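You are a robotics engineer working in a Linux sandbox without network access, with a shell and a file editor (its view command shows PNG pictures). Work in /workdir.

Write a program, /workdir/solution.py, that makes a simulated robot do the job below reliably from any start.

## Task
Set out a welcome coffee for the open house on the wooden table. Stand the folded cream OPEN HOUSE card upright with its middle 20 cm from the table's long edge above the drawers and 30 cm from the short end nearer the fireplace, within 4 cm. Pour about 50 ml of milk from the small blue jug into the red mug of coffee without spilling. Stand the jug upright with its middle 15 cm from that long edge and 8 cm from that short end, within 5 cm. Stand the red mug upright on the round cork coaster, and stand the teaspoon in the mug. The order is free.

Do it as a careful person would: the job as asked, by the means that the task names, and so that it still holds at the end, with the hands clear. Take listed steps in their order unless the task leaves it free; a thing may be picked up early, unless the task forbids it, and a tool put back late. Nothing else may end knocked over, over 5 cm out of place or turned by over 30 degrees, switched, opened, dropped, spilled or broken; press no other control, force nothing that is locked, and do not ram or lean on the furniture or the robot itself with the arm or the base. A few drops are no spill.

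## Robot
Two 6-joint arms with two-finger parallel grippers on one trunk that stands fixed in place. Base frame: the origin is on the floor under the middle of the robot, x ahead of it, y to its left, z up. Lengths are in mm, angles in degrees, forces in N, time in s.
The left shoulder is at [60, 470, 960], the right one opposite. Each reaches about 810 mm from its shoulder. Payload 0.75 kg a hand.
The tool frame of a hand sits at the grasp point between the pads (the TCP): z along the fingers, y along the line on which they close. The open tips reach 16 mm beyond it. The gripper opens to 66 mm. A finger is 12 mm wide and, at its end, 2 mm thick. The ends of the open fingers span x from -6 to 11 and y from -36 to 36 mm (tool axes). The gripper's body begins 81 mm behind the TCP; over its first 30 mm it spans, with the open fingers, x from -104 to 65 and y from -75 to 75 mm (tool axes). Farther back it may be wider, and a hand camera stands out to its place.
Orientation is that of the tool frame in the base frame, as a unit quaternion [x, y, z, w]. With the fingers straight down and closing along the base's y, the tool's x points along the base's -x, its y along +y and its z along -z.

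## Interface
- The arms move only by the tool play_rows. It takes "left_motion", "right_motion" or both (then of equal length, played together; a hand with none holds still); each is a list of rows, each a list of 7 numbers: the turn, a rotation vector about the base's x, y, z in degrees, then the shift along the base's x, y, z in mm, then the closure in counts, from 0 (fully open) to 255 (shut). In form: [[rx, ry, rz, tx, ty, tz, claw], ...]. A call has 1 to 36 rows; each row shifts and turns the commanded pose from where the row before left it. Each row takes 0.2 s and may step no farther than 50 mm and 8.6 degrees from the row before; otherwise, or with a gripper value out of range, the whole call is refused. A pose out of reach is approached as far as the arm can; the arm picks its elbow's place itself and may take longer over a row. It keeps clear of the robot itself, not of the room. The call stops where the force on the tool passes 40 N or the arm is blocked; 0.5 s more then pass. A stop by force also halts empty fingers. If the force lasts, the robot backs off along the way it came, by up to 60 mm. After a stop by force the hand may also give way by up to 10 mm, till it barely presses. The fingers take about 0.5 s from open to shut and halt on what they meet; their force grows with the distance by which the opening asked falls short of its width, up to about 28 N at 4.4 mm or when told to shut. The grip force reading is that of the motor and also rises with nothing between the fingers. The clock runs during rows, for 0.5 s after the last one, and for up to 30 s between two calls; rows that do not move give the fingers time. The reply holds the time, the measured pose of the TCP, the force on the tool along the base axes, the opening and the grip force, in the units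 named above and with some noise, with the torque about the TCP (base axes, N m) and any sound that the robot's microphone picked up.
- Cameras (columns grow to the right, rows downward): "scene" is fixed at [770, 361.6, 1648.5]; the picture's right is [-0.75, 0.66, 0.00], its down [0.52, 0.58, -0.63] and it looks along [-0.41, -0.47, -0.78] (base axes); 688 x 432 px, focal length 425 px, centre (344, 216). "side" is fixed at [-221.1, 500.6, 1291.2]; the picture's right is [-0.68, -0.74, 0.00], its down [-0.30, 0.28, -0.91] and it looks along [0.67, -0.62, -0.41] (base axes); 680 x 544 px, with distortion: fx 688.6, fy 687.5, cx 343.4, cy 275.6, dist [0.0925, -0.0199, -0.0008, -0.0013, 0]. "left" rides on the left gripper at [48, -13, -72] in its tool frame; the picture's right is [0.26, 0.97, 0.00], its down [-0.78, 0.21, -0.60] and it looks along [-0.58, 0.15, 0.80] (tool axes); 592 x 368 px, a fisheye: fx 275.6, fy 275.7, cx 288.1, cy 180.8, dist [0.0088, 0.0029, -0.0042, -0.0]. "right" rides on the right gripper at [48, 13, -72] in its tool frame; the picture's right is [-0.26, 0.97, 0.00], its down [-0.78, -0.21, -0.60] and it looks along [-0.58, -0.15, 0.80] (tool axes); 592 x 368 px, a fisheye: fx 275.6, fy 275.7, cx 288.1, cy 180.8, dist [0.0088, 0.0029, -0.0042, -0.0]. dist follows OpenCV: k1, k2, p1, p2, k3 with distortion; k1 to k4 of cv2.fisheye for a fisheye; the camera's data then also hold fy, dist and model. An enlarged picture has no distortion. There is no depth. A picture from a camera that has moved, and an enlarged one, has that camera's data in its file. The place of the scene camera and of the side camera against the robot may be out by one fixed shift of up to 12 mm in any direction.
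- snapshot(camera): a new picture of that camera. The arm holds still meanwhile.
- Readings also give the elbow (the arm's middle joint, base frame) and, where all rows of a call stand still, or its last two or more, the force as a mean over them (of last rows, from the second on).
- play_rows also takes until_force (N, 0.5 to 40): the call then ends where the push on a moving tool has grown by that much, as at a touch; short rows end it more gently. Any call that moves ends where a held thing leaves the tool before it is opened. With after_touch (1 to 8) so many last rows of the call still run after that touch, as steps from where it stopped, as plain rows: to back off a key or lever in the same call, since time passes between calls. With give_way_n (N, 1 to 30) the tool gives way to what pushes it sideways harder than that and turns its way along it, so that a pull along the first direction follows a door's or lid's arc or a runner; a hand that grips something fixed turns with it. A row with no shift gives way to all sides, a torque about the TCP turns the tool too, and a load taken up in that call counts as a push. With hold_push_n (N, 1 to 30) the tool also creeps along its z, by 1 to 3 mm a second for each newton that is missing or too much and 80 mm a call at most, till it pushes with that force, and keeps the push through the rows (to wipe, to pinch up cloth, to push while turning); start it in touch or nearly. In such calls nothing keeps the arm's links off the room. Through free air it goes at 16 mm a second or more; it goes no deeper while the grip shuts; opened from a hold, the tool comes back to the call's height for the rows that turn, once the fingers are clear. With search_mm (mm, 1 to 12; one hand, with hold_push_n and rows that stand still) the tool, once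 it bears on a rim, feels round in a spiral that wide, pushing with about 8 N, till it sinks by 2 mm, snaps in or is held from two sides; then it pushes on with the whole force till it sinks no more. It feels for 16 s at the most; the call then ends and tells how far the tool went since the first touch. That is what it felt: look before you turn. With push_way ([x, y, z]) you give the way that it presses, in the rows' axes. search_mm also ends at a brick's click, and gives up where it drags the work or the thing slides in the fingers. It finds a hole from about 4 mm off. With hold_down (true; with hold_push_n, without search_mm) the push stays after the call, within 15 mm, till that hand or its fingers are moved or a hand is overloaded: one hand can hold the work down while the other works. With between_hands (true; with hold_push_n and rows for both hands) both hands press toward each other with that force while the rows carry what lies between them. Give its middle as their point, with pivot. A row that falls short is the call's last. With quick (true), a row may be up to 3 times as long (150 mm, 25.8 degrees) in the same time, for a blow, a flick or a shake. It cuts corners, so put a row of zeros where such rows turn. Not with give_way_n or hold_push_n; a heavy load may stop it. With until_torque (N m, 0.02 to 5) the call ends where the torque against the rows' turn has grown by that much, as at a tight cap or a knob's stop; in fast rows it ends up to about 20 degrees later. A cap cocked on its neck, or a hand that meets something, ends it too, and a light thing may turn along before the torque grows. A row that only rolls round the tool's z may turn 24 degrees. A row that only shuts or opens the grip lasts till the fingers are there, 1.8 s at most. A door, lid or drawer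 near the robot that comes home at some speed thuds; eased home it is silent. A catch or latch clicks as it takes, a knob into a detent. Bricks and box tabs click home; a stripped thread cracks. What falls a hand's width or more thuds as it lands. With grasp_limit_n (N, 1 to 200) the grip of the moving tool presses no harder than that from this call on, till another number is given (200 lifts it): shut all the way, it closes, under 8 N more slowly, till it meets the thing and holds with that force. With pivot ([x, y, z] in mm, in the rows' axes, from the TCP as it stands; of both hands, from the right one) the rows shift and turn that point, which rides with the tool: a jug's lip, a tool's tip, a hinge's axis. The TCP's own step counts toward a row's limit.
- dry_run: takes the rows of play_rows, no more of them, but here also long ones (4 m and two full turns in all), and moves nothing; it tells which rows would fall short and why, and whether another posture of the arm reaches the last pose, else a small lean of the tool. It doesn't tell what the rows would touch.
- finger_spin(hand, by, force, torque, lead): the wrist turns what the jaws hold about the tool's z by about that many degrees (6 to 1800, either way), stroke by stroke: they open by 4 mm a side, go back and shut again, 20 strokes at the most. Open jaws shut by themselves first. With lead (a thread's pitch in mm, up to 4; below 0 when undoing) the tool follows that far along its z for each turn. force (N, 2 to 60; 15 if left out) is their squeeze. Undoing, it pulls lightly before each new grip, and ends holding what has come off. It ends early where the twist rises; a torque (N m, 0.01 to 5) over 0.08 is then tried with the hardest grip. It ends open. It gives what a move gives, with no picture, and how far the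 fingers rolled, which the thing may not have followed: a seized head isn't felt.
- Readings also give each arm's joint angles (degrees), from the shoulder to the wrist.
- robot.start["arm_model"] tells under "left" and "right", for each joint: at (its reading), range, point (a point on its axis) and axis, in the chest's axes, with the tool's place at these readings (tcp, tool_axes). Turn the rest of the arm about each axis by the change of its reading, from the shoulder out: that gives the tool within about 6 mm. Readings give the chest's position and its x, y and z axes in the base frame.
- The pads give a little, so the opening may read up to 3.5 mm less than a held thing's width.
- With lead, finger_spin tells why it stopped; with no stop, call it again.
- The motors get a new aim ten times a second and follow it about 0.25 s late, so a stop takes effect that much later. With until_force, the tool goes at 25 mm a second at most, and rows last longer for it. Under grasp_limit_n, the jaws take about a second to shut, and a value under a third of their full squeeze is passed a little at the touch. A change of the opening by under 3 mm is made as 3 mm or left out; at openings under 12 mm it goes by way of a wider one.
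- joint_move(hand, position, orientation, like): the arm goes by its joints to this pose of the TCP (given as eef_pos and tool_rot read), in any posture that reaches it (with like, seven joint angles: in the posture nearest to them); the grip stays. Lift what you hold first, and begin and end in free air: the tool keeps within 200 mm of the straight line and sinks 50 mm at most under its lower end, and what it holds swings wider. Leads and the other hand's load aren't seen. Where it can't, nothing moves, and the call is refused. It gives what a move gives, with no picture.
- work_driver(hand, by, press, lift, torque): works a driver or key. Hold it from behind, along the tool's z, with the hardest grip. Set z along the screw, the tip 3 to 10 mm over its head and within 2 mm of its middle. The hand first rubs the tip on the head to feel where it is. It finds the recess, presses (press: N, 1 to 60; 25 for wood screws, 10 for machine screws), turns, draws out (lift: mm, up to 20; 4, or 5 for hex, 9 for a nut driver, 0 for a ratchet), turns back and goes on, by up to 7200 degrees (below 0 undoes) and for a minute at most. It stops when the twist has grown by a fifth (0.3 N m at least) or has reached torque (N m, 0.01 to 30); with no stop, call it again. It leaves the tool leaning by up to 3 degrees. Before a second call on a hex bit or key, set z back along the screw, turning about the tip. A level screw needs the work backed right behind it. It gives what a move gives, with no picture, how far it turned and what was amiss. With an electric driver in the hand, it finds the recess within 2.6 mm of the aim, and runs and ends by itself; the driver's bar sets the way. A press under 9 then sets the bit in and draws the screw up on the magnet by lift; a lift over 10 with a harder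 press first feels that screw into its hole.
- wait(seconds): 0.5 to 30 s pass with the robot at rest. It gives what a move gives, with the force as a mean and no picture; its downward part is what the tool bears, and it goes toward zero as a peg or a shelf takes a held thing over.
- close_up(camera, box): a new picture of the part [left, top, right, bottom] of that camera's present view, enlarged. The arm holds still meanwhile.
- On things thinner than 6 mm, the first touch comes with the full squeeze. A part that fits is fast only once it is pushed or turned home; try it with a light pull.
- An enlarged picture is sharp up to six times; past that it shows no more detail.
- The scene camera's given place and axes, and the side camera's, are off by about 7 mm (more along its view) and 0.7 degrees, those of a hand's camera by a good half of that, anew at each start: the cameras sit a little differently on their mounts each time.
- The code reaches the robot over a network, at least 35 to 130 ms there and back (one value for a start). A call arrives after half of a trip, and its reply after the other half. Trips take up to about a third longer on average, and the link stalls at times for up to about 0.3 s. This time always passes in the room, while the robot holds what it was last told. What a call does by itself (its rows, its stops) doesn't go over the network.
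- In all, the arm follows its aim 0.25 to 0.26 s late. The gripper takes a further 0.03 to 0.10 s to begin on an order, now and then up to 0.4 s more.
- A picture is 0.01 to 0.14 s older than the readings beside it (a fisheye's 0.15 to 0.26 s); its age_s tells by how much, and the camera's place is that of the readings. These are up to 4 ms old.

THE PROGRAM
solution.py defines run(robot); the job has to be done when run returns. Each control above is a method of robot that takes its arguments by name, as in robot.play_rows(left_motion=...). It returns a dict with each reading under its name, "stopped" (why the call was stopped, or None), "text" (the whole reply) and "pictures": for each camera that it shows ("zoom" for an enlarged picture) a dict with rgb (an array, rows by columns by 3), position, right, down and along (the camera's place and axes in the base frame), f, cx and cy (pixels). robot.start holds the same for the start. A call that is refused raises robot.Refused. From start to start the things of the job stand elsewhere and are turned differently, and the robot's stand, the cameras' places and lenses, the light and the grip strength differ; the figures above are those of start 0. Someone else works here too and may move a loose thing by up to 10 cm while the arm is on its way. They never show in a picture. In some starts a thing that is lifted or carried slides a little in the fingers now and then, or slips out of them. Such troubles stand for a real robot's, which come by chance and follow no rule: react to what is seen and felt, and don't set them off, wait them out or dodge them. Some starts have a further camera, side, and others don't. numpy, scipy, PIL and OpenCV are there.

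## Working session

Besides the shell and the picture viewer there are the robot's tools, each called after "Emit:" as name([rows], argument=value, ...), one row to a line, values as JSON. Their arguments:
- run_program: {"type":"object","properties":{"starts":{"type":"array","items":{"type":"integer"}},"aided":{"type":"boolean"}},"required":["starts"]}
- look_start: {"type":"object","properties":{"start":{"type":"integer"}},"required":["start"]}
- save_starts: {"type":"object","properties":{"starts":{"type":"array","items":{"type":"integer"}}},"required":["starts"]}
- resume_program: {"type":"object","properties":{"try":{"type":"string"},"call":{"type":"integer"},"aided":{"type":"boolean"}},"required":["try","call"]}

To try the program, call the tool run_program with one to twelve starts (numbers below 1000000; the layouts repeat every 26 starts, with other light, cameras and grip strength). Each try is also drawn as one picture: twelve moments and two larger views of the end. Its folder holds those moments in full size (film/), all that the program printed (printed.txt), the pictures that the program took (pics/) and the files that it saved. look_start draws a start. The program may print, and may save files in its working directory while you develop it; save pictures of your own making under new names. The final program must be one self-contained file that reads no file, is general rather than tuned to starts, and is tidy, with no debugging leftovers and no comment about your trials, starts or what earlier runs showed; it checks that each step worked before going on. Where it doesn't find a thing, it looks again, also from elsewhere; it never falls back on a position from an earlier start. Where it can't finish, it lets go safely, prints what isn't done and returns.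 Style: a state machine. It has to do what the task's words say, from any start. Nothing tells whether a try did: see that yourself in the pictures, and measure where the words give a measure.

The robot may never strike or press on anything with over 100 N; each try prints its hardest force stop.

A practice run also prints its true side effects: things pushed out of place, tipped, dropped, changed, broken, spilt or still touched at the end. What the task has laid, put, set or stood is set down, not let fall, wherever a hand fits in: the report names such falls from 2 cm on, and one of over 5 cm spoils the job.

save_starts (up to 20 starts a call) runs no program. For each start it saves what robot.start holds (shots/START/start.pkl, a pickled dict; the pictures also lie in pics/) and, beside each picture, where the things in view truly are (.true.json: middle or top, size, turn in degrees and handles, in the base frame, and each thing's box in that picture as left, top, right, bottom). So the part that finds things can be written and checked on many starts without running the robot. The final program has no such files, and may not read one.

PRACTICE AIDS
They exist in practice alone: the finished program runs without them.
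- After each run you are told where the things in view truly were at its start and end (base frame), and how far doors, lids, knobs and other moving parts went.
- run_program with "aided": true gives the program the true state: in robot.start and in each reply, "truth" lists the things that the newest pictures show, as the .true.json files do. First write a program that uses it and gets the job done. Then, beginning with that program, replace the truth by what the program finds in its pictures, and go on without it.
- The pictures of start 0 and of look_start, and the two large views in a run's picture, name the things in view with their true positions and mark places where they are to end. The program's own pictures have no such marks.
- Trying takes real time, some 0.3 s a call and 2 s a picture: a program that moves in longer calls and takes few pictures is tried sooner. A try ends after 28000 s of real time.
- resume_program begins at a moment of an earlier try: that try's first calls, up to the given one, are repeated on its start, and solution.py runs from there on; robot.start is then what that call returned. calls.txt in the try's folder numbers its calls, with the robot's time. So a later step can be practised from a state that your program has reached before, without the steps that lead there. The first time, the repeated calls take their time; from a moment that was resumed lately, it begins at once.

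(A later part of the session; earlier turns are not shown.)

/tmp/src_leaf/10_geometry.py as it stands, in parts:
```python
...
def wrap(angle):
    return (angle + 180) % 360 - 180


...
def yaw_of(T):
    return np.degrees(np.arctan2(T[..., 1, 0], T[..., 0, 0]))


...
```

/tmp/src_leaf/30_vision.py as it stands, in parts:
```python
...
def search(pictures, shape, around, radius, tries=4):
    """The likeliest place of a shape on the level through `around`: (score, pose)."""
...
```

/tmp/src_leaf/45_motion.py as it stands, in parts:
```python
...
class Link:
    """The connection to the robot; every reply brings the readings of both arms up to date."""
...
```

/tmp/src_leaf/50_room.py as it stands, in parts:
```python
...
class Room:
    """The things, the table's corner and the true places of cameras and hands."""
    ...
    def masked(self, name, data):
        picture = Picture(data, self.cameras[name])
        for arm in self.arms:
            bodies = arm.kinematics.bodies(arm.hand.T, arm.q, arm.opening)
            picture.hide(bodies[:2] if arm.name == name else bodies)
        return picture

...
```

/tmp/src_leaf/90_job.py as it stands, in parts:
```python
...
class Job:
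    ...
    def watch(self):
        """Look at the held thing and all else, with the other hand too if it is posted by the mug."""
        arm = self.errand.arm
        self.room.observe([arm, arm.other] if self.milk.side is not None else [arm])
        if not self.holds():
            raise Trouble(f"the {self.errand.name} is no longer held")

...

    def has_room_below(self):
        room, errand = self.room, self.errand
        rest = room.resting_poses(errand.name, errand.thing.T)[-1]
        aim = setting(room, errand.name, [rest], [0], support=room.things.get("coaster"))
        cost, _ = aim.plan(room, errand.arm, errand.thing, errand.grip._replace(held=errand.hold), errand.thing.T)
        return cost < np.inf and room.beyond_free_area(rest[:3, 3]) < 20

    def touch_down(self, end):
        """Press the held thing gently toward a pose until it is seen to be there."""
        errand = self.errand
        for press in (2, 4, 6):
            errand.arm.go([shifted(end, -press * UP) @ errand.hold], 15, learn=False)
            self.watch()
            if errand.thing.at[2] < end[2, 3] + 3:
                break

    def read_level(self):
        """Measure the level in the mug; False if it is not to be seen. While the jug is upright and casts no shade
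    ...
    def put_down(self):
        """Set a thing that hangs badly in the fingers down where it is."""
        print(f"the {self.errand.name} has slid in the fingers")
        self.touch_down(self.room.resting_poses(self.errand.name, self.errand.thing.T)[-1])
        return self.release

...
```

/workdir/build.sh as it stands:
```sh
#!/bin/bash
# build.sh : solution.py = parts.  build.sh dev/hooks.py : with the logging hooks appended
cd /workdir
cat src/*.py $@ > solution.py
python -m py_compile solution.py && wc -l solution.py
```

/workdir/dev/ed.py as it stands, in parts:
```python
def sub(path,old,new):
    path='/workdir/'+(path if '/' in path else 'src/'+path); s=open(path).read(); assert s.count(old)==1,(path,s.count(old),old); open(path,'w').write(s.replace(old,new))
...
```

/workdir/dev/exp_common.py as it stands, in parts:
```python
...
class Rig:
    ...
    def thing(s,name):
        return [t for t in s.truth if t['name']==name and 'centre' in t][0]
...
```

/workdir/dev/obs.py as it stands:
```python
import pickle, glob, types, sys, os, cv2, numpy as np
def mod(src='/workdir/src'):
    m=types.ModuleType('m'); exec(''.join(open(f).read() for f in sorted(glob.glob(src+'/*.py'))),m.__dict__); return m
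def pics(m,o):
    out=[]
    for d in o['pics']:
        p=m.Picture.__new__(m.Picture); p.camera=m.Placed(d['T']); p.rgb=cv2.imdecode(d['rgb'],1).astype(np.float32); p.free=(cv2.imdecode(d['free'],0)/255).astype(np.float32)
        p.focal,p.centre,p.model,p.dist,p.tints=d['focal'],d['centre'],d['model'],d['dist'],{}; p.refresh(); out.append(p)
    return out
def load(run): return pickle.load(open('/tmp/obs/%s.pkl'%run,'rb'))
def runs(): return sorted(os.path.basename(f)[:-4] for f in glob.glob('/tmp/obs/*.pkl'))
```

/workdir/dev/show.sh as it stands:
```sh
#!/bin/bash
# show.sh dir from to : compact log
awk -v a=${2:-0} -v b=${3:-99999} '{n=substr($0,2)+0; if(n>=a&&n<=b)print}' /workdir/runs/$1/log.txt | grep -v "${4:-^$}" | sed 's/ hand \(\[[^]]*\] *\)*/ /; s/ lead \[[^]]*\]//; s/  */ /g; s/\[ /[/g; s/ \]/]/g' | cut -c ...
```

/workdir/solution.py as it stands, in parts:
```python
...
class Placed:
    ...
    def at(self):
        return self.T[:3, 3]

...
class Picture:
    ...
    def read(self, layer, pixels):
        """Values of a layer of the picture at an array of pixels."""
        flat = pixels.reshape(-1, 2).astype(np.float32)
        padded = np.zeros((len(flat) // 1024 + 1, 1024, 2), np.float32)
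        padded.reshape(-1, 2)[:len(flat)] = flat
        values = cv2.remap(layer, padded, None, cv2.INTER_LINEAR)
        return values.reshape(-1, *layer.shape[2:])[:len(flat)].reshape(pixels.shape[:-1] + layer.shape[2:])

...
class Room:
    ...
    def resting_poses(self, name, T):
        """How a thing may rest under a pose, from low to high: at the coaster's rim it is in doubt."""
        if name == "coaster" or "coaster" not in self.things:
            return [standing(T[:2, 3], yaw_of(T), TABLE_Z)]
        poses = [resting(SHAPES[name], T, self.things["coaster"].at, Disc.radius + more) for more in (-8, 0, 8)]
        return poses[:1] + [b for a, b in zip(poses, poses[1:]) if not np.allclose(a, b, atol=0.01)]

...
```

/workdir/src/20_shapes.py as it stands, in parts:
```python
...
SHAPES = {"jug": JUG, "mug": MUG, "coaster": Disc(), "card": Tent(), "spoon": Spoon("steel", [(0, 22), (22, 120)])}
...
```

```bash
cd /workdir/dev && ls ../shots/3 ../shots/3/pics; cat > t_find.py <<'EOF'
from obs import *
import json,time
M={'old':mod('/tmp/src_028'),'new':mod()}
for s in sorted(os.listdir('../shots'),key=int)[int(sys.argv[1])::2]:
    st=pickle.load(open('../shots/%s/start.pkl'%s,'rb'))
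    tr=json.load(open(glob.glob('../shots/%s/pics/*scene*true.json'%s)[0])); tr=tr if isinstance(tr,list) else tr.get('things',tr)
    t=[x for x in tr if x['name']=='open house sign']
    if not t: print(s,'not in view'); continue
    out=s
    for tag,m in M.items():
        class R: start=st
        room=m.Room(m.Link(R)); t0=time.time()
        sc,T=m.search([room.masked('scene',room.lenses['scene'])],m.SHAPES['card'],np.array([450,0,760.]),500,tries=6)
        out+='  %s %.2f err %3.0f yaw %4.0f %.1fs'%(tag,sc,np.linalg.norm((T[:3,3]-t[0]['centre'])[:2]),m.wrap(2*(m.yaw_of(T)-t[0]['yaw']))/2,time.time()-t0)
    print(out)
EOF
export OMP_NUM_THREADS=1; python t_find.py 0 > o1.txt & python t_find.py 1 > o2.txt; wait; paste -d'|' o1.txt o2.txt
```

```text
../shots/3:
pics
start.pkl

../shots/3/pics:
000_left.json
000_left.png
000_left.true.json
000_right.json
000_right.png
000_right.true.json
000_scene.json
000_scene.png
000_scene.true.json
000_side.json
000_side.png
000_side.true.json
0  old 0.63 err   6 yaw    3 0.5s  new 0.63 err   4 yaw    3 0.6s|1  old 0.64 err   9 yaw    2 0.5s  new 0.63 err   9 yaw    2 0.7s
2  old 0.58 err  13 yaw    2 0.3s  new 0.55 err  14 yaw    2 0.6s|3  old 0.70 err  23 yaw    4 0.4s  new 0.69 err  23 yaw    4 0.7s
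4  old 0.48 err  12 yaw   -2 0.4s  new 0.67 err  12 yaw   -2 0.6s|5  old 0.50 err   8 yaw    1 0.4s  new 0.54 err   3 yaw    1 0.7s
6  old 0.42 err  10 yaw   -0 0.4s  new 0.61 err   8 yaw   -0 0.7s|7  old 0.36 err   5 yaw    3 0.4s  new 0.51 err   5 yaw    3 0.6s
8  old 0.79 err   4 yaw    0 0.3s  new 0.79 err   4 yaw    0 0.5s|9  old 0.38 err  21 yaw    4 0.3s  new 0.55 err  12 yaw    4 0.5s
10  old 0.67 err  14 yaw   -2 0.3s  new 0.67 err  14 yaw   -2 0.5s|11  old 0.69 err  10 yaw   -3 0.5s  new 0.71 err  10 yaw   -3 0.8s
12  old 0.62 err   8 yaw    1 0.5s  new 0.61 err   8 yaw    1 0.8s|13  old 0.45 err  12 yaw    1 0.4s  new 0.65 err  12 yaw    1 0.5s
14  old 0.76 err  15 yaw    1 0.4s  new 0.75 err  15 yaw    1 0.6s|15  old 0.48 err   9 yaw    5 0.5s  new 0.48 err   9 yaw    5 0.7s
16  old 0.65 err   3 yaw   -3 0.4s  new 0.63 err   3 yaw   -3 0.6s|17  old 0.63 err   3 yaw    1 0.5s  new 0.62 err   4 yaw    1 0.9s
18  old 0.45 err  18 yaw    0 0.4s  new 0.62 err  18 yaw    0 0.6s|19  old 0.60 err  20 yaw   -1 0.5s  new 0.59 err  20 yaw   -1 0.7s
20  old 0.40 err  11 yaw   -2 0.4s  new 0.54 err  11 yaw   -2 0.6s|21  old 0.69 err  14 yaw    1 0.5s  new 0.68 err  14 yaw    1 0.8s
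22  old 0.60 err   5 yaw    1 0.3s  new 0.60 err   5 yaw    1 0.5s|23  old 0.51 err  18 yaw   -0 0.5s  new 0.71 err  18 yaw   -0 0.8s
24  old 0.49 err  14 yaw   -3 0.4s  new 0.54 err  13 yaw   -3 0.6s|25  old 0.27 err 559 yaw   85 0.5s  new 0.21 err 559 yaw   85 0.7s
26  old 0.39 err  19 yaw   -3 0.3s  new 0.55 err  24 yaw   -3 0.5s|27  old 0.43 err   9 yaw    2 0.4s  new 0.41 err   9 yaw    2 0.7s
28  old 0.78 err  14 yaw    2 0.4s  new 0.75 err  14 yaw    2 0.6s|29  old 0.36 err  15 yaw   22 0.4s  new 0.48 err  10 yaw   -2 0.7s
30  old 0.68 err  10 yaw    4 0.5s  new 0.69 err  10 yaw    4 0.8s|31  old 0.68 err   9 yaw    1 0.5s  new 0.69 err   9 yaw    1 0.8s
32  old 0.77 err  17 yaw   -0 0.5s  new 0.76 err  17 yaw   -0 0.8s|33  old 0.49 err  16 yaw    3 0.5s  new 0.49 err  16 yaw    3 0.8s
34  old 0.61 err   8 yaw    0 0.5s  new 0.60 err  11 yaw    0 0.8s|35  old 0.45 err  14 yaw   -2 0.5s  new 0.43 err  14 yaw   -2 0.8s
36  old 0.65 err  25 yaw    4 0.5s  new 0.64 err  25 yaw    4 0.8s|37  old 0.42 err   7 yaw    3 0.5s  new 0.58 err   7 yaw    3 0.8s
38  old 0.63 err  13 yaw    1 0.5s  new 0.60 err  13 yaw    1 0.8s|39  old 0.43 err   8 yaw    1 0.4s  new 0.60 err   8 yaw    1 0.8s
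52  old 0.53 err  21 yaw    3 0.5s  new 0.54 err  21 yaw    3 0.8s|63  old 0.59 err  18 yaw   -3 0.5s  new 0.61 err  18 yaw    3 0.7s
100  old 0.52 err  14 yaw    1 0.5s  new 0.53 err  14 yaw    1 0.8s|101  old 0.54 err  20 yaw   -0 0.5s  new 0.69 err  20 yaw   -0 0.8s
102  old 0.64 err  10 yaw    3 0.5s  new 0.65 err  10 yaw    3 0.8s|103  old 0.70 err  14 yaw    1 0.4s  new 0.69 err  14 yaw    1 0.8s
104  old 0.63 err  11 yaw    3 0.5s  new 0.66 err  11 yaw    3 0.7s|105  old 0.51 err  23 yaw    2 0.5s  new 0.50 err   3 yaw  -28 0.7s
106  old 0.60 err  30 yaw    2 0.5s  new 0.56 err  30 yaw    2 0.7s|107  old 0.64 err   7 yaw   -2 0.5s  new 0.60 err   7 yaw   -2 0.8s
108  old 0.56 err  11 yaw    4 0.5s  new 0.55 err  11 yaw    4 0.8s|109  old 0.56 err  14 yaw    1 0.5s  new 0.55 err  14 yaw    1 0.8s
110  old 0.69 err  11 yaw   -0 0.5s  new 0.73 err  11 yaw   -0 0.8s|111  old 0.72 err  14 yaw   -3 0.5s  new 0.72 err  14 yaw   -3 0.6s
112  old 0.73 err  18 yaw    0 0.4s  new 0.71 err  18 yaw    0 0.8s|113  old 0.68 err  17 yaw   -2 0.4s  new 0.66 err  17 yaw   -2 0.6s
114  old 0.39 err   9 yaw   -2 0.5s  new 0.53 err   9 yaw   -2 0.8s|115  old 0.46 err   9 yaw    3 0.4s  new 0.63 err   9 yaw    3 0.6s
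116  old 0.79 err   4 yaw    1 0.5s  new 0.76 err   4 yaw    1 0.7s|117  old 0.33 err  18 yaw    1 0.5s  new 0.46 err  18 yaw    1 0.8s
```

```bash
cd /workdir && awk 'length>120' src/*.py; ./build.sh dev/hooks.py
```

```text
2556 solution.py
```

Emit:
run_program(starts=[300,301,302,303,304,305,306,307])

```text
start 300: the program ran to its end; ended at 791 s after 605 calls; force stops 0; side effects: none; picture: runs/029_start300/film.png
truly, at the start (base frame, mm): open house sign middle [569.0, -88.0, 788.0], turned -25.0 degrees; milk jug middle [266.0, 226.0, 810.0], turned 44.0 degrees; mug middle [475.0, 4.0, 807.0], turned -125.0 degrees; coaster top [453.0, 198.0, 766.0], turned 45.0 degrees; teaspoon middle [431.0, 304.0, 767.0], turned 135.0 degrees; coffee mug top [485.0, 18.0, 767.0], turned -125.0 degrees; coaster middle [453.0, 198.0, 763.0], turned 45.0 degrees; sign-in sheet middle [603.0, 377.0, 763.0], its own corners [[428.0, 355.0, 763.0], [581.0, 202.0, 764.0], [778.0, 399.0, 764.0], [626.0, 552.0, 764.0]], 100% lying open; clipboard middle [615.0, 389.0, 769.0], turned 45.0 degrees
truly, at the end (base frame, mm): open house sign middle [546.0, 116.0, 788.0], turned 0.0 degrees; milk jug middle [350.0, 228.0, 810.0], turned -120.0 degrees; mug middle [471.0, 199.0, 813.0], turned 0.0 degrees; coaster top [453.0, 198.0, 766.0], turned 45.0 degrees; teaspoon middle [461.0, 205.0, 831.0], turned -127.0 degrees; coffee mug top [453.0, 199.0, 773.0], turned 0.0 degrees
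truly, parts that move: clipboard clip turns from -6 (shut) to 28 (open) degrees: -4.5 at the start, -4.5 to -4.5 on the way, -4.5 at the end; ink pad lid turns from 0 (shut) to 178 (open) degrees: 178 at the start, 178 to 178 on the way, 178 at the end; left table drawer slides from 0 (shut) to 330 (open) mm: 0 at the start, 0 to 0 on the way, 0 at the end; red zero key slides from 0 (shut) to 6 (open) mm: -0 at the start, -0 to -0 on the way, -0 at the end; count key slides from 0 (shut) to 6 (open) mm: -0 at the start, -0 to -0 on the way, -0 at the end; left number wheel turns from 0 (shut) to 360 (open) degrees: 0 at the start, 0 to 0 on the way, 0 at the end; tens wheel turns from -10 (shut) to 334 (open) degrees: -0 at the start, -0 to -0 on the way, -0 at the end; ones wheel turns from -10 (shut) to 334 (open) degrees: -0 at the start, -0 to -0 on the way, -0 at the end
The coffee is set out (52 ml of milk poured)

start 301: the program ran to its end; ended at 794 s after 630 calls; force stops 0; side effects: none; picture: runs/029_start301/film.png
truly, at the start (base frame, mm): open house sign middle [549.0, 53.0, 788.0], turned 13.0 degrees; milk jug middle [310.0, 267.0, 810.0], turned 45.0 degrees; mug middle [371.0, 160.0, 807.0], turned 14.0 degrees; coaster top [453.0, 269.0, 766.0], turned 45.0 degrees; teaspoon middle [431.0, 375.0, 767.0], turned 135.0 degrees; coffee mug top [354.0, 156.0, 767.0], turned 14.0 degrees; coaster middle [453.0, 269.0, 763.0], turned 45.0 degrees
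truly, at the end (base frame, mm): open house sign middle [544.0, 188.0, 788.0], turned 30.0 degrees; milk jug middle [348.0, 298.0, 810.0], turned -119.0 degrees; mug middle [471.0, 273.0, 813.0], turned 15.0 degrees; teaspoon middle [467.0, 270.0, 832.0], turned -157.0 degrees; sign-in sheet middle [603.0, 448.0, 763.0], its own corners [[428.0, 426.0, 763.0], [581.0, 273.0, 764.0], [778.0, 470.0, 764.0], [626.0, 623.0, 764.0]], 100% lying open; clipboard middle [615.0, 460.0, 769.0], turned 45.0 degrees; coaster middle [453.0, 268.0, 763.0], turned 45.0 degrees
truly, parts that move: left table drawer slides from 0 (shut) to 330 (open) mm: 0 at the start, 0 to 0 on the way, 0 at the end; red zero key slides from 0 (shut) to 6 (open) mm: -0 at the start, -0 to -0 on the way, -0 at the end; clipboard clip turns from -6 (shut) to 28 (open) degrees: -4.5 at the start, -4.5 to -4.5 on the way, -4.5 at the end; ink pad lid turns from 0 (shut) to 178 (open) degrees: 178 at the start, 178 to 178 on the way, 178 at the end; count key slides from 0 (shut) to 6 (open) mm: -0 at the start, -0 to -0 on the way, -0 at the end; tens wheel turns from -10 (shut) to 334 (open) degrees: -0 at the start, -0 to -0 on the way, -0 at the end; ones wheel turns from -10 (shut) to 334 (open) degrees: -0 at the start, -0 to -0 on the way, -0 at the end; left number wheel turns from 0 (shut) to 360 (open) degrees: 0 at the start, 0 to 0 on the way, 0 at the end
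lift: the left arm was stopped: stopped in row 6 (left hand): the held thing left the tool; the commanded pose is now the measured one
things are not where they were
the jug has slid in the fingers
The coffee is set out (51 ml of milk poured)

start 302: the program ran to its end; ended at 842 s after 719 calls; force stops 0; side effects: none; picture: runs/029_start302/film.png
truly, at the start (base frame, mm): open house sign middle [583.0, 20.0, 788.0], turned -111.0 degrees; host's table top [1004.0, -57.0, 760.0], turned 45.0 degrees; milk jug middle [270.0, 182.0, 810.0], turned -149.0 degrees; mug middle [377.0, 69.0, 807.0], turned 127.0 degrees; coaster top [453.0, 198.0, 766.0], turned 45.0 degrees; teaspoon middle [431.0, 304.0, 767.0], turned 135.0 degrees; coffee mug top [387.0, 55.0, 767.0], turned 127.0 degrees; coaster middle [453.0, 198.0, 763.0], turned 45.0 degrees; sign-in sheet middle [603.0, 377.0, 763.0], its own corners [[428.0, 355.0, 763.0], [581.0, 202.0, 764.0], [778.0, 399.0, 764.0], [626.0, 552.0, 764.0]], 100% lying open; clipboard middle [615.0, 389.0, 769.0], turned 45.0 degrees; clipboard clip middle [705.0, 479.0, 775.0], turned to -4.5 degrees (shut -6.0, open 28.0)
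truly, at the end (base frame, mm): open house sign middle [547.0, 120.0, 788.0], turned -75.0 degrees; milk jug middle [349.0, 229.0, 810.0], turned -119.0 degrees; mug middle [453.0, 216.0, 813.0], turned 91.0 degrees; coaster top [453.0, 197.0, 766.0], turned 45.0 degrees; teaspoon middle [464.0, 197.0, 831.0], turned 172.0 degrees; coffee mug top [454.0, 198.0, 773.0], turned 91.0 degrees
truly, parts that move: clipboard clip turns from -6 (shut) to 28 (open) degrees: -4.5 at the start, -4.5 to -4.5 on the way, -4.5 at the end; left table drawer slides from 0 (shut) to 330 (open) mm: 0 at the start, 0 to 0 on the way, 0 at the end; red zero key slides from 0 (shut) to 6 (open) mm: -0 at the start, -0 to -0 on the way, -0 at the end; count key slides from 0 (shut) to 6 (open) mm: -0 at the start, -0 to -0 on the way, -0 at the end; tens wheel turns from -10 (shut) to 334 (open) degrees: -0 at the start, -0 to -0 on the way, -0 at the end; ones wheel turns from -10 (shut) to 334 (open) degrees: -0 at the start, -0 to -0 on the way, -0 at the end; ink pad lid turns from 0 (shut) to 178 (open) degrees: 178 at the start, 178 to 178 on the way, 178 at the end; left number wheel turns from 0 (shut) to 360 (open) degrees: 0 at the start, 0 to 0 on the way, 0 at the end
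The coffee is set out (52 ml of milk poured)

start 303: the program ran to its end; ended at 848 s after 677 calls; force stops 0; side effects: none; picture: runs/029_start303/film.png
truly, at the start (base frame, mm): open house sign middle [487.0, -23.0, 788.0], turned -145.0 degrees; milk jug middle [302.0, 200.0, 810.0], turned 45.0 degrees; mug middle [376.0, 89.0, 807.0], turned -30.0 degrees; coaster top [453.0, 198.0, 766.0], turned 45.0 degrees; teaspoon middle [431.0, 304.0, 767.0], turned 135.0 degrees; coffee mug top [361.0, 98.0, 767.0], turned -30.0 degrees; coaster middle [453.0, 198.0, 763.0], turned 45.0 degrees
truly, at the end (base frame, mm): open house sign middle [550.0, 117.0, 788.0], turned -29.0 degrees; milk jug middle [354.0, 231.0, 810.0], turned -119.0 degrees; mug middle [470.0, 199.0, 813.0], turned 1.0 degrees; coaster top [453.0, 198.0, 766.0], turned 45.0 degrees; teaspoon middle [465.0, 198.0, 832.0], turned -179.0 degrees; coffee mug top [452.0, 199.0, 773.0], turned 1.0 degrees; sign-in sheet middle [603.0, 377.0, 763.0], its own corners [[428.0, 355.0, 763.0], [581.0, 202.0, 764.0], [778.0, 399.0, 764.0], [626.0, 552.0, 764.0]], 100% lying open
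truly, parts that move: left table drawer slides from 0 (shut) to 330 (open) mm: 0 at the start, 0 to 0 on the way, 0 at the end; clipboard clip turns from -6 (shut) to 28 (open) degrees: -4.5 at the start, -4.5 to -4.5 on the way, -4.5 at the end; ink pad lid turns from 0 (shut) to 178 (open) degrees: 178 at the start, 178 to 178 on the way, 178 at the end; red zero key slides from 0 (shut) to 6 (open) mm: -0 at the start, -0 to -0 on the way, -0 at the end; count key slides from 0 (shut) to 6 (open) mm: -0 at the start, -0 to -0 on the way, -0 at the end; tens wheel turns from -10 (shut) to 334 (open) degrees: -0 at the start, -0 to -0 on the way, -0 at the end; ones wheel turns from -10 (shut) to 334 (open) degrees: -0 at the start, -0 to -0 on the way, -0 at the end
The coffee is set out (49 ml of milk poured)

start 304: the program ran to its end; ended at 658 s after 532 calls; force stops 0; side effects: none; picture: runs/029_start304/film.png
truly, at the start (base frame, mm): open house sign middle [564.0, -1.0, 788.0], turned 0.0 degrees; milk jug middle [268.0, 192.0, 810.0], turned 109.0 degrees; mug middle [369.0, 69.0, 807.0], turned -28.0 degrees; coaster top [453.0, 198.0, 766.0], turned 45.0 degrees; teaspoon middle [431.0, 304.0, 767.0], turned 135.0 degrees; coffee mug top [353.0, 77.0, 767.0], turned -28.0 degrees; coaster middle [453.0, 198.0, 763.0], turned 45.0 degrees; sign-in sheet middle [603.0, 377.0, 763.0], its own corners [[428.0, 355.0, 763.0], [581.0, 202.0, 764.0], [778.0, 399.0, 764.0], [626.0, 552.0, 764.0]], 100% lying open; clipboard middle [615.0, 389.0, 769.0], turned 45.0 degrees
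truly, at the end (base frame, mm): open house sign middle [548.0, 117.0, 788.0], turned 0.0 degrees; milk jug middle [348.0, 226.0, 810.0], turned -121.0 degrees; mug middle [469.0, 192.0, 813.0], turned -15.0 degrees; coaster top [454.0, 197.0, 766.0], turned 45.0 degrees; teaspoon middle [460.0, 196.0, 830.0], turned 172.0 degrees; coffee mug top [452.0, 197.0, 773.0], turned -15.0 degrees; sign-in sheet middle [603.0, 377.0, 763.0], its own corners [[428.0, 355.0, 763.0], [581.0, 202.0, 764.0], [778.0, 399.0, 764.0], [626.0, 552.0, 764.0]], 100% lying open
truly, parts that move: clipboard clip turns from -6 (shut) to 28 (open) degrees: -4.5 at the start, -4.5 to -4.5 on the way, -4.5 at the end; left table drawer slides from 0 (shut) to 330 (open) mm: 0 at the start, 0 to 0 on the way, 0 at the end; ink pad lid turns from 0 (shut) to 178 (open) degrees: 178 at the start, 178 to 178 on the way, 178 at the end; red zero key slides from 0 (shut) to 6 (open) mm: -0 at the start, -0 to -0 on the way, -0 at the end; count key slides from 0 (shut) to 6 (open) mm: -0 at the start, -0 to -0 on the way, -0 at the end; key box lid turns from 0 (shut) to 110 (open) degrees: -0 at the start, -0 to -0 on the way, -0 at the end; tens wheel turns from -10 (shut) to 334 (open) degrees: -0 at the start, -0 to -0 on the way, -0 at the end
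The coffee is set out (50 ml of milk poured)

start 305: the program ran to its end; ended at 708 s after 572 calls; force stops 0; side effects: none; picture: runs/029_start305/film.png
truly, at the start (base frame, mm): open house sign middle [600.0, -28.0, 788.0], turned -173.0 degrees; host's table top [1004.0, -57.0, 760.0], turned 45.0 degrees; milk jug middle [256.0, 206.0, 810.0], turned 37.0 degrees; mug middle [326.0, 123.0, 807.0], turned 53.0 degrees; coaster top [453.0, 198.0, 766.0], turned 45.0 degrees; teaspoon middle [431.0, 304.0, 767.0], turned 135.0 degrees; coffee mug top [315.0, 109.0, 767.0], turned 53.0 degrees
truly, at the end (base frame, mm): open house sign middle [549.0, 117.0, 788.0], turned -74.0 degrees; milk jug middle [349.0, 232.0, 810.0], turned -120.0 degrees; mug middle [462.0, 213.0, 813.0], turned 61.0 degrees; coaster top [453.0, 198.0, 766.0], turned 45.0 degrees; teaspoon middle [459.0, 207.0, 831.0], turned -116.0 degrees; coffee mug top [453.0, 197.0, 773.0], turned 61.0 degrees
truly, parts that move: clipboard clip turns from -6 (shut) to 28 (open) degrees: -4.5 at the start, -4.5 to -4.5 on the way, -4.5 at the end; left table drawer slides from 0 (shut) to 330 (open) mm: 0 at the start, 0 to 0 on the way, 0 at the end; ink pad lid turns from 0 (shut) to 178 (open) degrees: 178 at the start, 178 to 178 on the way, 178 at the end; red zero key slides from 0 (shut) to 6 (open) mm: -0 at the start, -0 to -0 on the way, -0 at the end; count key slides from 0 (shut) to 6 (open) mm: -0 at the start, -0 to -0 on the way, -0 at the end; left number wheel turns from 0 (shut) to 360 (open) degrees: 0 at the start, 0 to 0 on the way, 0 at the end; middle number wheel turns from 0 (shut) to 360 (open) degrees: 0 at the start, 0 to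 0 on the way, 0 at the end; right number wheel turns from 0 (shut) to 360 (open) degrees: 0 at the start, 0 to 0 on the way, 0 at the end
The coffee is set out (51 ml of milk poured)

start 306: the program ran to its end; ended at 579 s after 484 calls; force stops 0; side effects: none; picture: runs/029_start306/film.png
truly, at the start (base frame, mm): open house sign middle [500.0, 13.0, 788.0], turned 158.0 degrees; milk jug middle [266.0, 188.0, 810.0], turned -130.0 degrees; mug middle [358.0, 107.0, 807.0], turned -23.0 degrees; coaster top [453.0, 198.0, 766.0], turned 45.0 degrees; teaspoon middle [431.0, 304.0, 767.0], turned 135.0 degrees; coffee mug top [342.0, 114.0, 767.0], turned -23.0 degrees; coaster middle [453.0, 198.0, 763.0], turned 45.0 degrees
truly, at the end (base frame, mm): open house sign middle [552.0, 116.0, 788.0], turned 164.0 degrees; milk jug middle [354.0, 232.0, 810.0], turned -120.0 degrees; mug middle [472.0, 197.0, 813.0], turned -1.0 degrees; coaster top [453.0, 197.0, 766.0], turned 45.0 degrees; teaspoon middle [465.0, 193.0, 831.0], turned -164.0 degrees; coffee mug top [454.0, 197.0, 773.0], turned -1.0 degrees; sign-in sheet middle [603.0, 377.0, 763.0], its own corners [[428.0, 355.0, 763.0], [581.0, 202.0, 764.0], [778.0, 399.0, 764.0], [626.0, 552.0, 764.0]], 100% lying open
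truly, parts that move: left table drawer slides from 0 (shut) to 330 (open) mm: 0 at the start, 0 to 0 on the way, 0 at the end; clipboard clip turns from -6 (shut) to 28 (open) degrees: -4.5 at the start, -4.5 to -4.5 on the way, -4.5 at the end; ink pad lid turns from 0 (shut) to 178 (open) degrees: 178 at the start, 178 to 178 on the way, 178 at the end; red zero key slides from 0 (shut) to 6 (open) mm: -0 at the start, -0 to -0 on the way, -0 at the end; count key slides from 0 (shut) to 6 (open) mm: -0 at the start, -0 to -0 on the way, -0 at the end; left number wheel turns from 0 (shut) to 360 (open) degrees: 0 at the start, 0 to 0 on the way, 0 at the end; tens wheel turns from -10 (shut) to 334 (open) degrees: -0 at the start, -0 to -0 on the way, -0 at the end
lower: the left arm was stopped: stopped in row 5 (left hand): the held thing left the tool; the commanded pose is now the measured one
carry: the left arm was stopped: stopped in row 5 (left hand): the held thing left the tool; the commanded pose is now the measured one
The coffee is set out (52 ml of milk poured)

start 307: the program ran to its end; ended at 627 s after 509 calls; force stops 0; side effects: none; picture: runs/029_start307/film.png
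truly, at the start (base frame, mm): open house sign middle [663.0, 126.0, 788.0], turned -61.0 degrees; milk jug middle [333.0, 244.0, 810.0], turned 41.0 degrees; mug middle [471.0, 60.0, 807.0], turned -5.0 degrees; coaster top [488.0, 233.0, 766.0], turned 45.0 degrees; teaspoon middle [467.0, 339.0, 767.0], turned 135.0 degrees; coffee mug top [453.0, 61.0, 767.0], turned -5.0 degrees; coaster middle [488.0, 233.0, 763.0], turned 45.0 degrees
truly, at the end (base frame, mm): open house sign middle [579.0, 152.0, 788.0], turned -75.0 degrees; milk jug middle [382.0, 264.0, 810.0], turned -120.0 degrees; mug middle [506.0, 238.0, 813.0], turned 16.0 degrees; coaster top [489.0, 233.0, 766.0], turned 45.0 degrees; teaspoon middle [506.0, 234.0, 834.0], turned -159.0 degrees; coffee mug top [489.0, 233.0, 773.0], turned 16.0 degrees
truly, parts that move: left table drawer slides from 0 (shut) to 330 (open) mm: 0 at the start, 0 to 0 on the way, 0 at the end; clipboard clip turns from -6 (shut) to 28 (open) degrees: -4.5 at the start, -4.5 to -4.5 on the way, -4.5 at the end; ink pad lid turns from 0 (shut) to 178 (open) degrees: 178 at the start, 178 to 178 on the way, 178 at the end; red zero key slides from 0 (shut) to 6 (open) mm: -0 at the start, -0 to -0 on the way, -0 at the end; count key slides from 0 (shut) to 6 (open) mm: -0 at the start, -0 to -0 on the way, -0 at the end; tens wheel turns from -10 (shut) to 334 (open) degrees: -0 at the start, -0 to -0 on the way, -0 at the end; ones wheel turns from -10 (shut) to 334 (open) degrees: -0 at the start, -0 to -0 on the way, -0 at the end
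The coffee is set out (52 ml of milk poured)
```

```bash
cd /workdir; for s in 301 306; do grep -n -B7 -A1 "REPLY.*left the tool" runs/029_start$s/log.txt | grep -E "==|HELD|REPLY" | sed 's/ hand \(\[[^]]*\] *\)*/ /; s/  */ /g' | cut -c1-170; echo; done; ls runs/029_start300/film | tail -5; cat > dev/ends.py <<'EOF'
import sys,glob,cv2,numpy as np
ims=[]
for d in sorted(glob.glob('/workdir/runs/%s_start*'%sys.argv[1])):
    f=sorted(glob.glob(d+'/pics/*zoom*.png'))
    import json
    pick=[x for x in f[-6:] if json.load(open(x[:-4]+'.json')).get('position',[0,0,0])[2]>1500][-1]
    im=cv2.resize(cv2.imread(pick),(560,400)); cv2.putText(im,d.split('start')[-1],(8,28),0,0.9,(0,255,255),2); ims.append(im)
while len(ims)%4: ims.append(0*ims[0])
cv2.imwrite('/tmp/a.png',np.vstack([np.hstack(ims[k:k+4]) for k in range(0,len(ims),4)]))
EOF
python dev/ends.py 029
```

```text
79-[149 254] == grasp card cpu 59
81-[150 257] == lift card cpu 59
82:[151 259] REPLY play_rows stopped in row 6 (left hand): the held thing left the tool; the commanded pose is now the measured one [] 

88-[170 273] obs l HELD card slid [ 0.1 -0. -0.1 -0.5 0.1 0.6] lean 0.4 low 21.2 w 19.8 tips 2.0 
91-[176 278] obs l HELD card slid [ 0. -0.1 0. 0.2 -0. 0. ] lean 0.2 low 19.9 w 19.8 tips 1.8 
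92-[176 278] == lower card cpu 62
94:[181 285] REPLY play_rows stopped in row 5 (left hand): the held thing left the tool; the commanded pose is now the measured one [] 
96-[181 285] == recover card cpu 62
98-[186 287] obs l HELD card slid [-0.6 1.1 -1.5 4.4 0.4 7. ] lean 0.3 low 0.9 w 12.8 tips 6.5 
99-[186 287] == carry card cpu 62
100:[187 290] REPLY play_rows stopped in row 5 (left hand): the held thing left the tool; the commanded pose is now the measured one [] 

07_327s.png
08_412s.png
09_511s.png
10_644s.png
11_791s.pngTraceback (most recent call last):
  File "/workdir/dev/ends.py", line 6, in <module>
    pick=[x for x in f[-6:] if json.load(open(x[:-4]+'.json')).get('position',[0,0,0])[2]>1500][-1]
         ~~~~~~~~~~~~~~~~~~~~~~~~~~~~~~~~~~~~~~~~~~~~~~~~~~~~~~~~~~~~~~~~~~~~~~~~~~~~~~~~~~~~~~^^^^
IndexError: list index out of range
```

View /tmp/a.png

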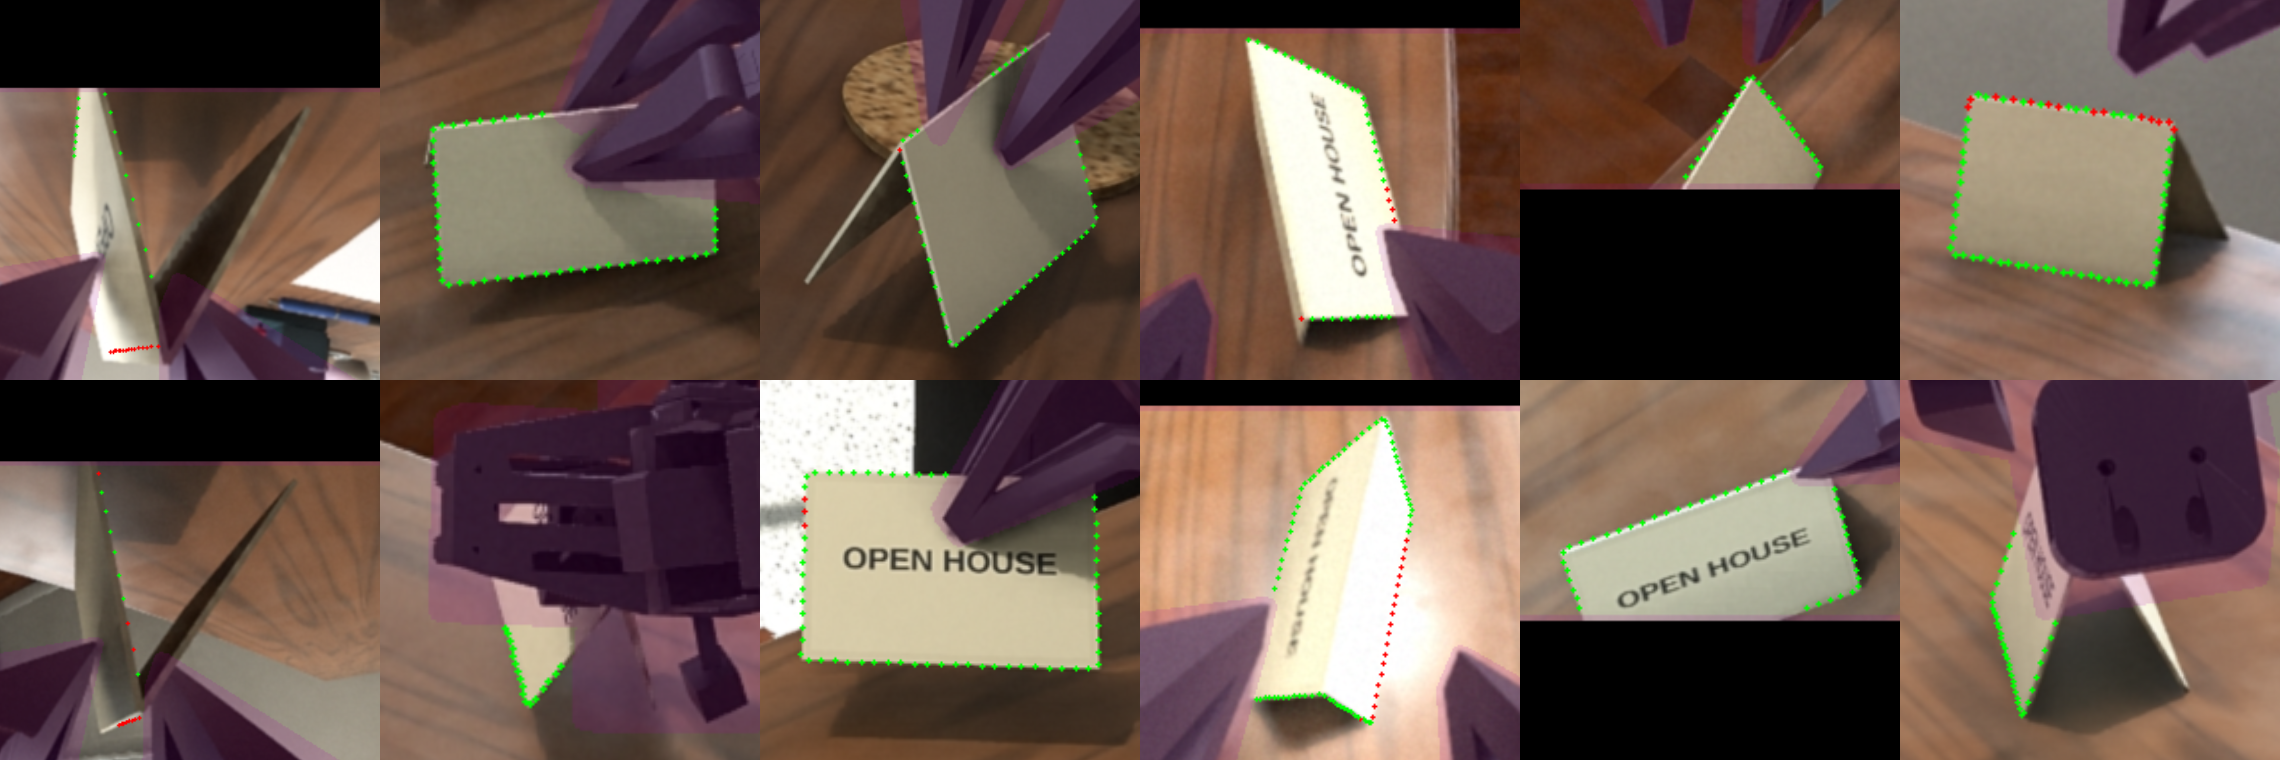

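```bash
cd /workdir && ls runs/029_start300 runs/029_start300/film | grep -v '^v[0-9]'; ls runs/029_start300/pics | tail -6; ls runs/029_start300/pics | wc -l; python -c "
import cv2; print(cv2.imread('runs/029_start300/film.png').shape, cv2.imread('runs/029_start300/film/11_791s.png').shape)"; dev/show.sh 029_start306 186 200 'fit' | cut -c1-170; df -h /workdir | tail -1
```

```text
runs/029_start300:
calls.pkl
calls.txt
film
film.png
log.txt
pics
printed.txt
solution.py

runs/029_start300/film:
00_0s.png
01_39s.png
02_79s.png
03_106s.png
04_145s.png
05_194s.png
06_262s.png
07_327s.png
08_412s.png
09_511s.png
10_644s.png
11_791s.png
642_zoom.json
642_zoom.png
646_zoom.json
646_zoom.png
647_zoom.json
647_zoom.png
528
(1000, 1280, 3) (400, 640, 3)
[186 287] obs l HELD card slid [-0.6 1.1 -1.5 4.4 0.4 7.] lean 0.3 low 0.9 w 12.8 tips 6.5 
[186 287] == carry card cpu 62
[187 290] REPLY play_rows stopped in row 5 (left hand): the held thing left the tool; the commanded pose is now the measured one [] 
[187 290] TROUBLE the left arm was stopped: stopped in row 5 (left hand): the held thing left the tool; the commanded pose is now the measured one
[187 290] == recover card cpu 62
[187 290] == release card cpu 62
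[189 292] fingers (40, 7) -> 40.0
[189 292] == withdraw card cpu 62
[190 295] go 1 calls, off [-0.1 -0.5 0.2 1.9 0.3 4.4]
[194 296] obs l 
[194 296] == inspect card cpu 63
[197 300] obs 
[197 300] == choose cpu 63
[197 300] errand mug left aim lean 0 at [-9.6 35.9 90.] leeway 46 move 0 1 s
[197 300] == approach mug cpu 64
[198 303] fingers (26,) -> 25.9
/dev/vda        252G   19G   63G  23% /
```

```bash
cd /workdir && cat > dev/ends.py <<'EOF'
import sys,glob,cv2,numpy as np
ims=[]
for d in sorted(glob.glob('/workdir/runs/%s_start*'%sys.argv[1])):
    im=cv2.imread(d+'/film.png')[600:,:]; im=cv2.resize(im,None,fx=0.8,fy=0.8,interpolation=cv2.INTER_AREA); cv2.putText(im,d.split('start')[-1],(8,48),0,0.9,(0,255,255),2); ims.append(im)
while len(ims)%2: ims.append(0*ims[0])
cv2.imwrite('/tmp/a.png',np.vstack([np.hstack(ims[k:k+2]) for k in range(0,len(ims),2)]))
EOF
python dev/ends.py 029
```

```text
(no output)
```

View /tmp/a.png

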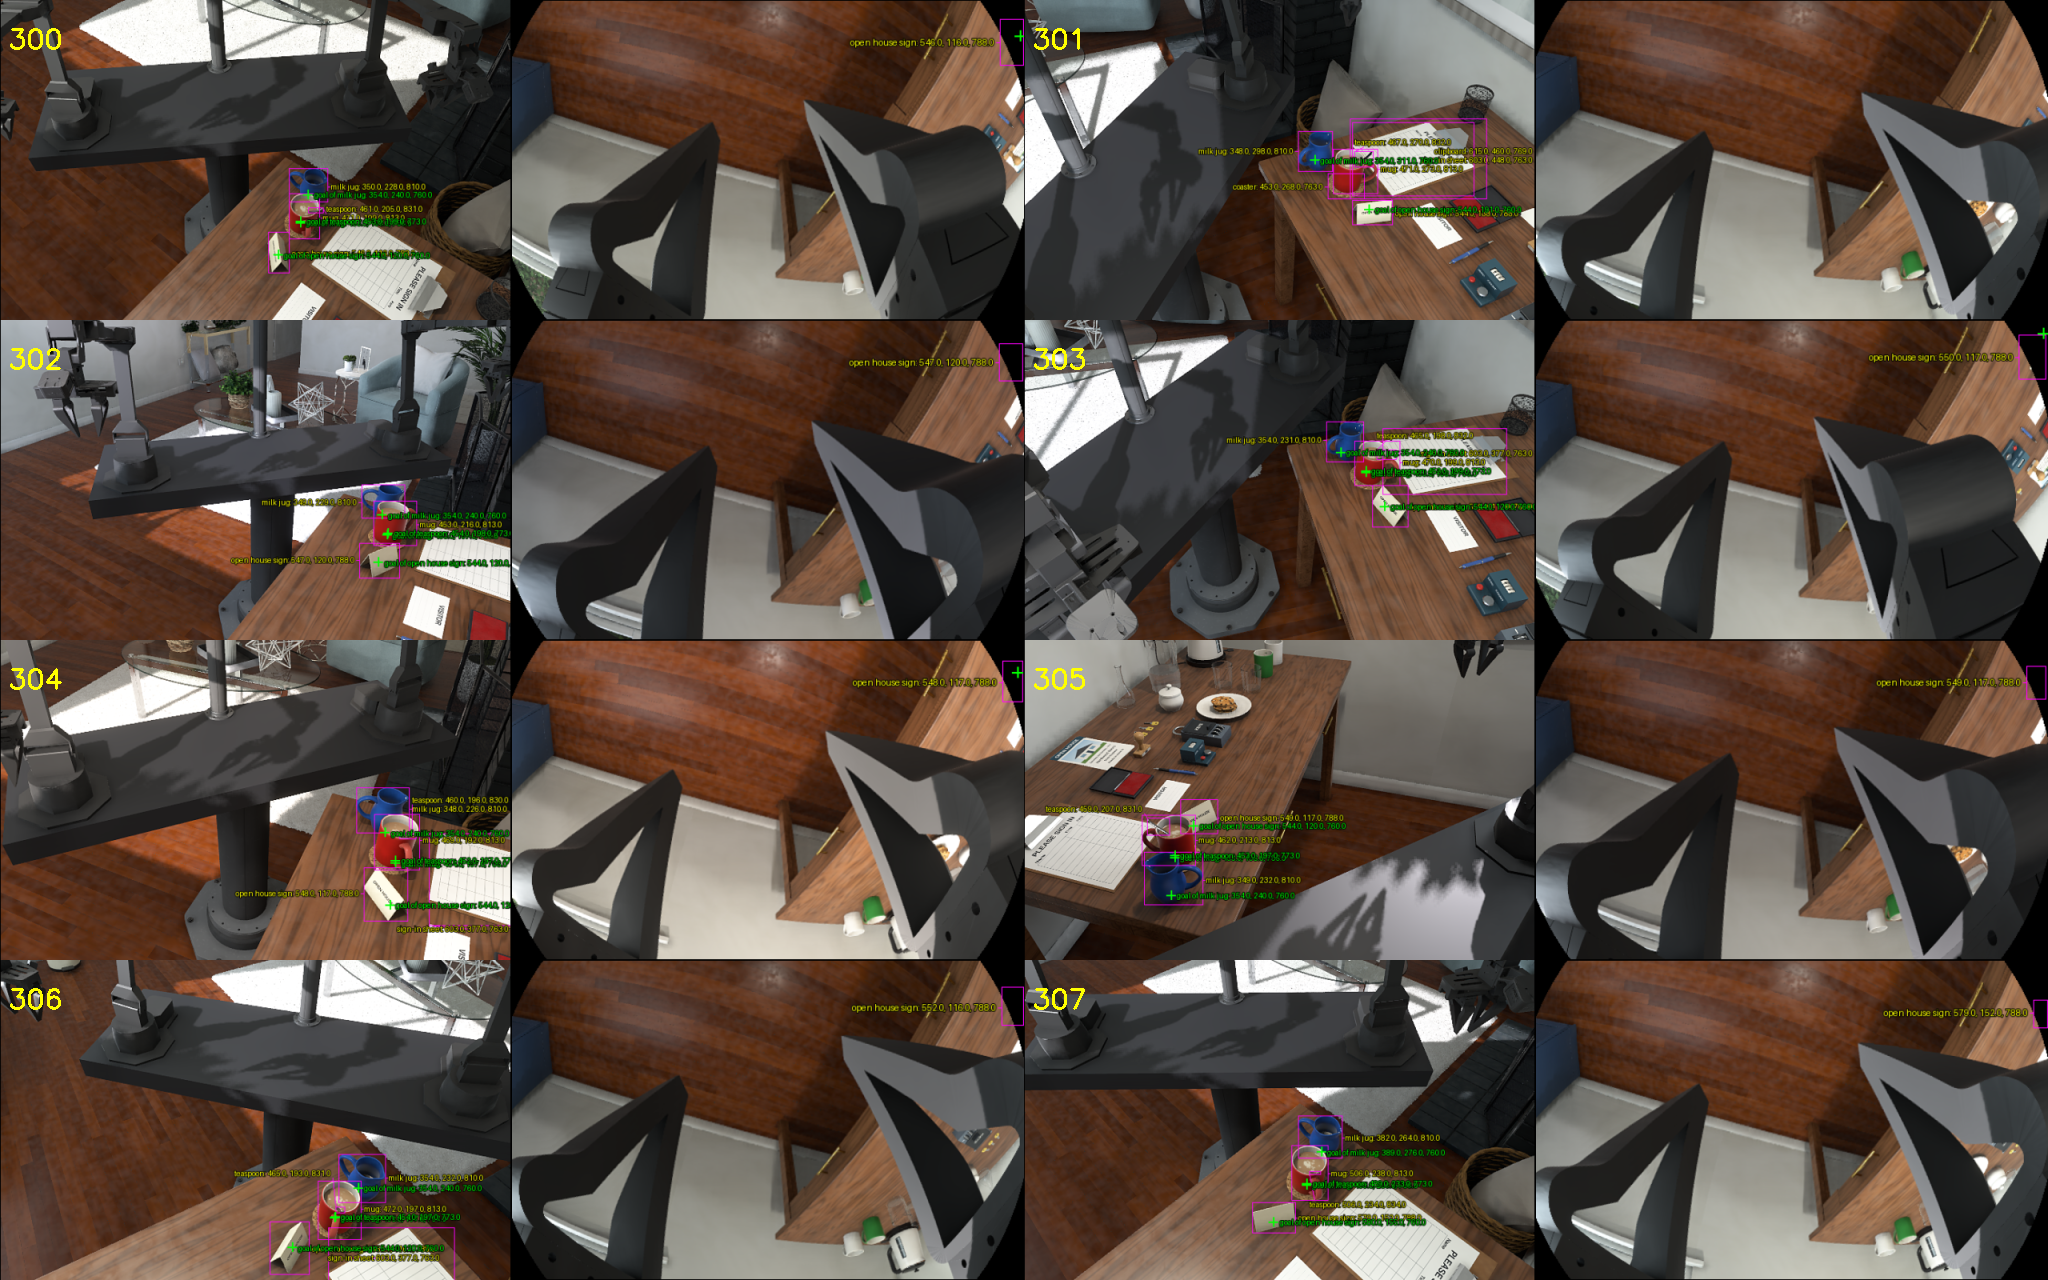

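```bash
cd /workdir/dev && cat > t_tmp.py <<'EOF'
from ed import *
sub('90_job.py','''        self.watch()
        if errand.setbacks > 1:
''','''        self.watch()
        if errand.thing.at[2] < self.place_below()[2, 3] + 3:
            return self.release
        if errand.setbacks > 1:
''')
sub('90_job.py','''    def has_room_below(self):
        room, errand = self.room, self.errand
        rest = room.resting_poses(errand.name, errand.thing.T)[-1]
''','''    def place_below(self):
        """The pose in which the held thing would rest if it were set down where it is."""
        return self.room.resting_poses(self.errand.name, self.errand.thing.T)[-1]

    def has_room_below(self):
        room, errand, rest = self.room, self.errand, self.place_below()
''')
sub('90_job.py','''        self.touch_down(self.room.resting_poses(self.errand.name, self.errand.thing.T)[-1])
''','''        self.touch_down(self.place_below())
''')
EOF
python t_tmp.py; cd ..; ./build.sh; python - <<'EOF'
import ast,re,collections
src=open('/workdir/solution.py').read(); tree=ast.parse(src)
words=collections.Counter(re.findall(r'[A-Za-z_]\w*',src))
names=set()
for n in ast.walk(tree):
    if isinstance(n,(ast.FunctionDef,ast.ClassDef)): names.add(n.name)
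    elif isinstance(n,ast.Name) and isinstance(n.ctx,ast.Store): names.add(n.id)
    elif isinstance(n,ast.Attribute) and isinstance(n.ctx,ast.Store): names.add(n.attr)
    elif isinstance(n,ast.arg): names.add(n.arg)
print([n for n in names if words[n]<2])
for f in ast.walk(tree):
    if isinstance(f,ast.FunctionDef):
        st={n.id for n in ast.walk(f) if isinstance(n,ast.Name) and isinstance(n.ctx,ast.Store)}|{a.arg for a in f.args.args}
        ld={n.id for n in ast.walk(f) if isinstance(n,ast.Name) and isinstance(n.ctx,ast.Load)}
        if st-ld-{'_','self'}: print(f.name,st-ld-{'_','self'})
attrs_st={n.attr for n in ast.walk(tree) if isinstance(n,ast.Attribute) and isinstance(n.ctx,ast.Store)}
attrs_ld={n.attr for n in ast.walk(tree) if isinstance(n,ast.Attribute) and isinstance(n.ctx,ast.Load)}
print(attrs_st-attrs_ld)
EOF
awk 'length>120' src/*.py; ./build.sh dev/hooks.py; cat dev/summ.py | head -30
```

```text
2418 solution.py
[]
set()
2561 solution.py
import pickle, json, numpy as np, glob
for i in range(40):
    s=pickle.load(open(f'shots/{i}/start.pkl','rb'))
    th={}
    for f in glob.glob(f'shots/{i}/pics/*.true.json'):
        for t in json.load(open(f))['things']:
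            if 'centre' in t: th[t['name']]=t
    print(i, list(s['pictures']), 'L',s['left_eef_pos'],'R',s['right_eef_pos'], 'chest', s['chest position'], 'scene', s['pictures']['scene']['position'], s['pictures']['scene']['along'], s['pictures']['scene']['f'])
    for n,t in th.items():
        print('    ',n,t['centre'],t.get('size'),t.get('yaw'),t.get('handles'), t.get('own_corners',''))
```

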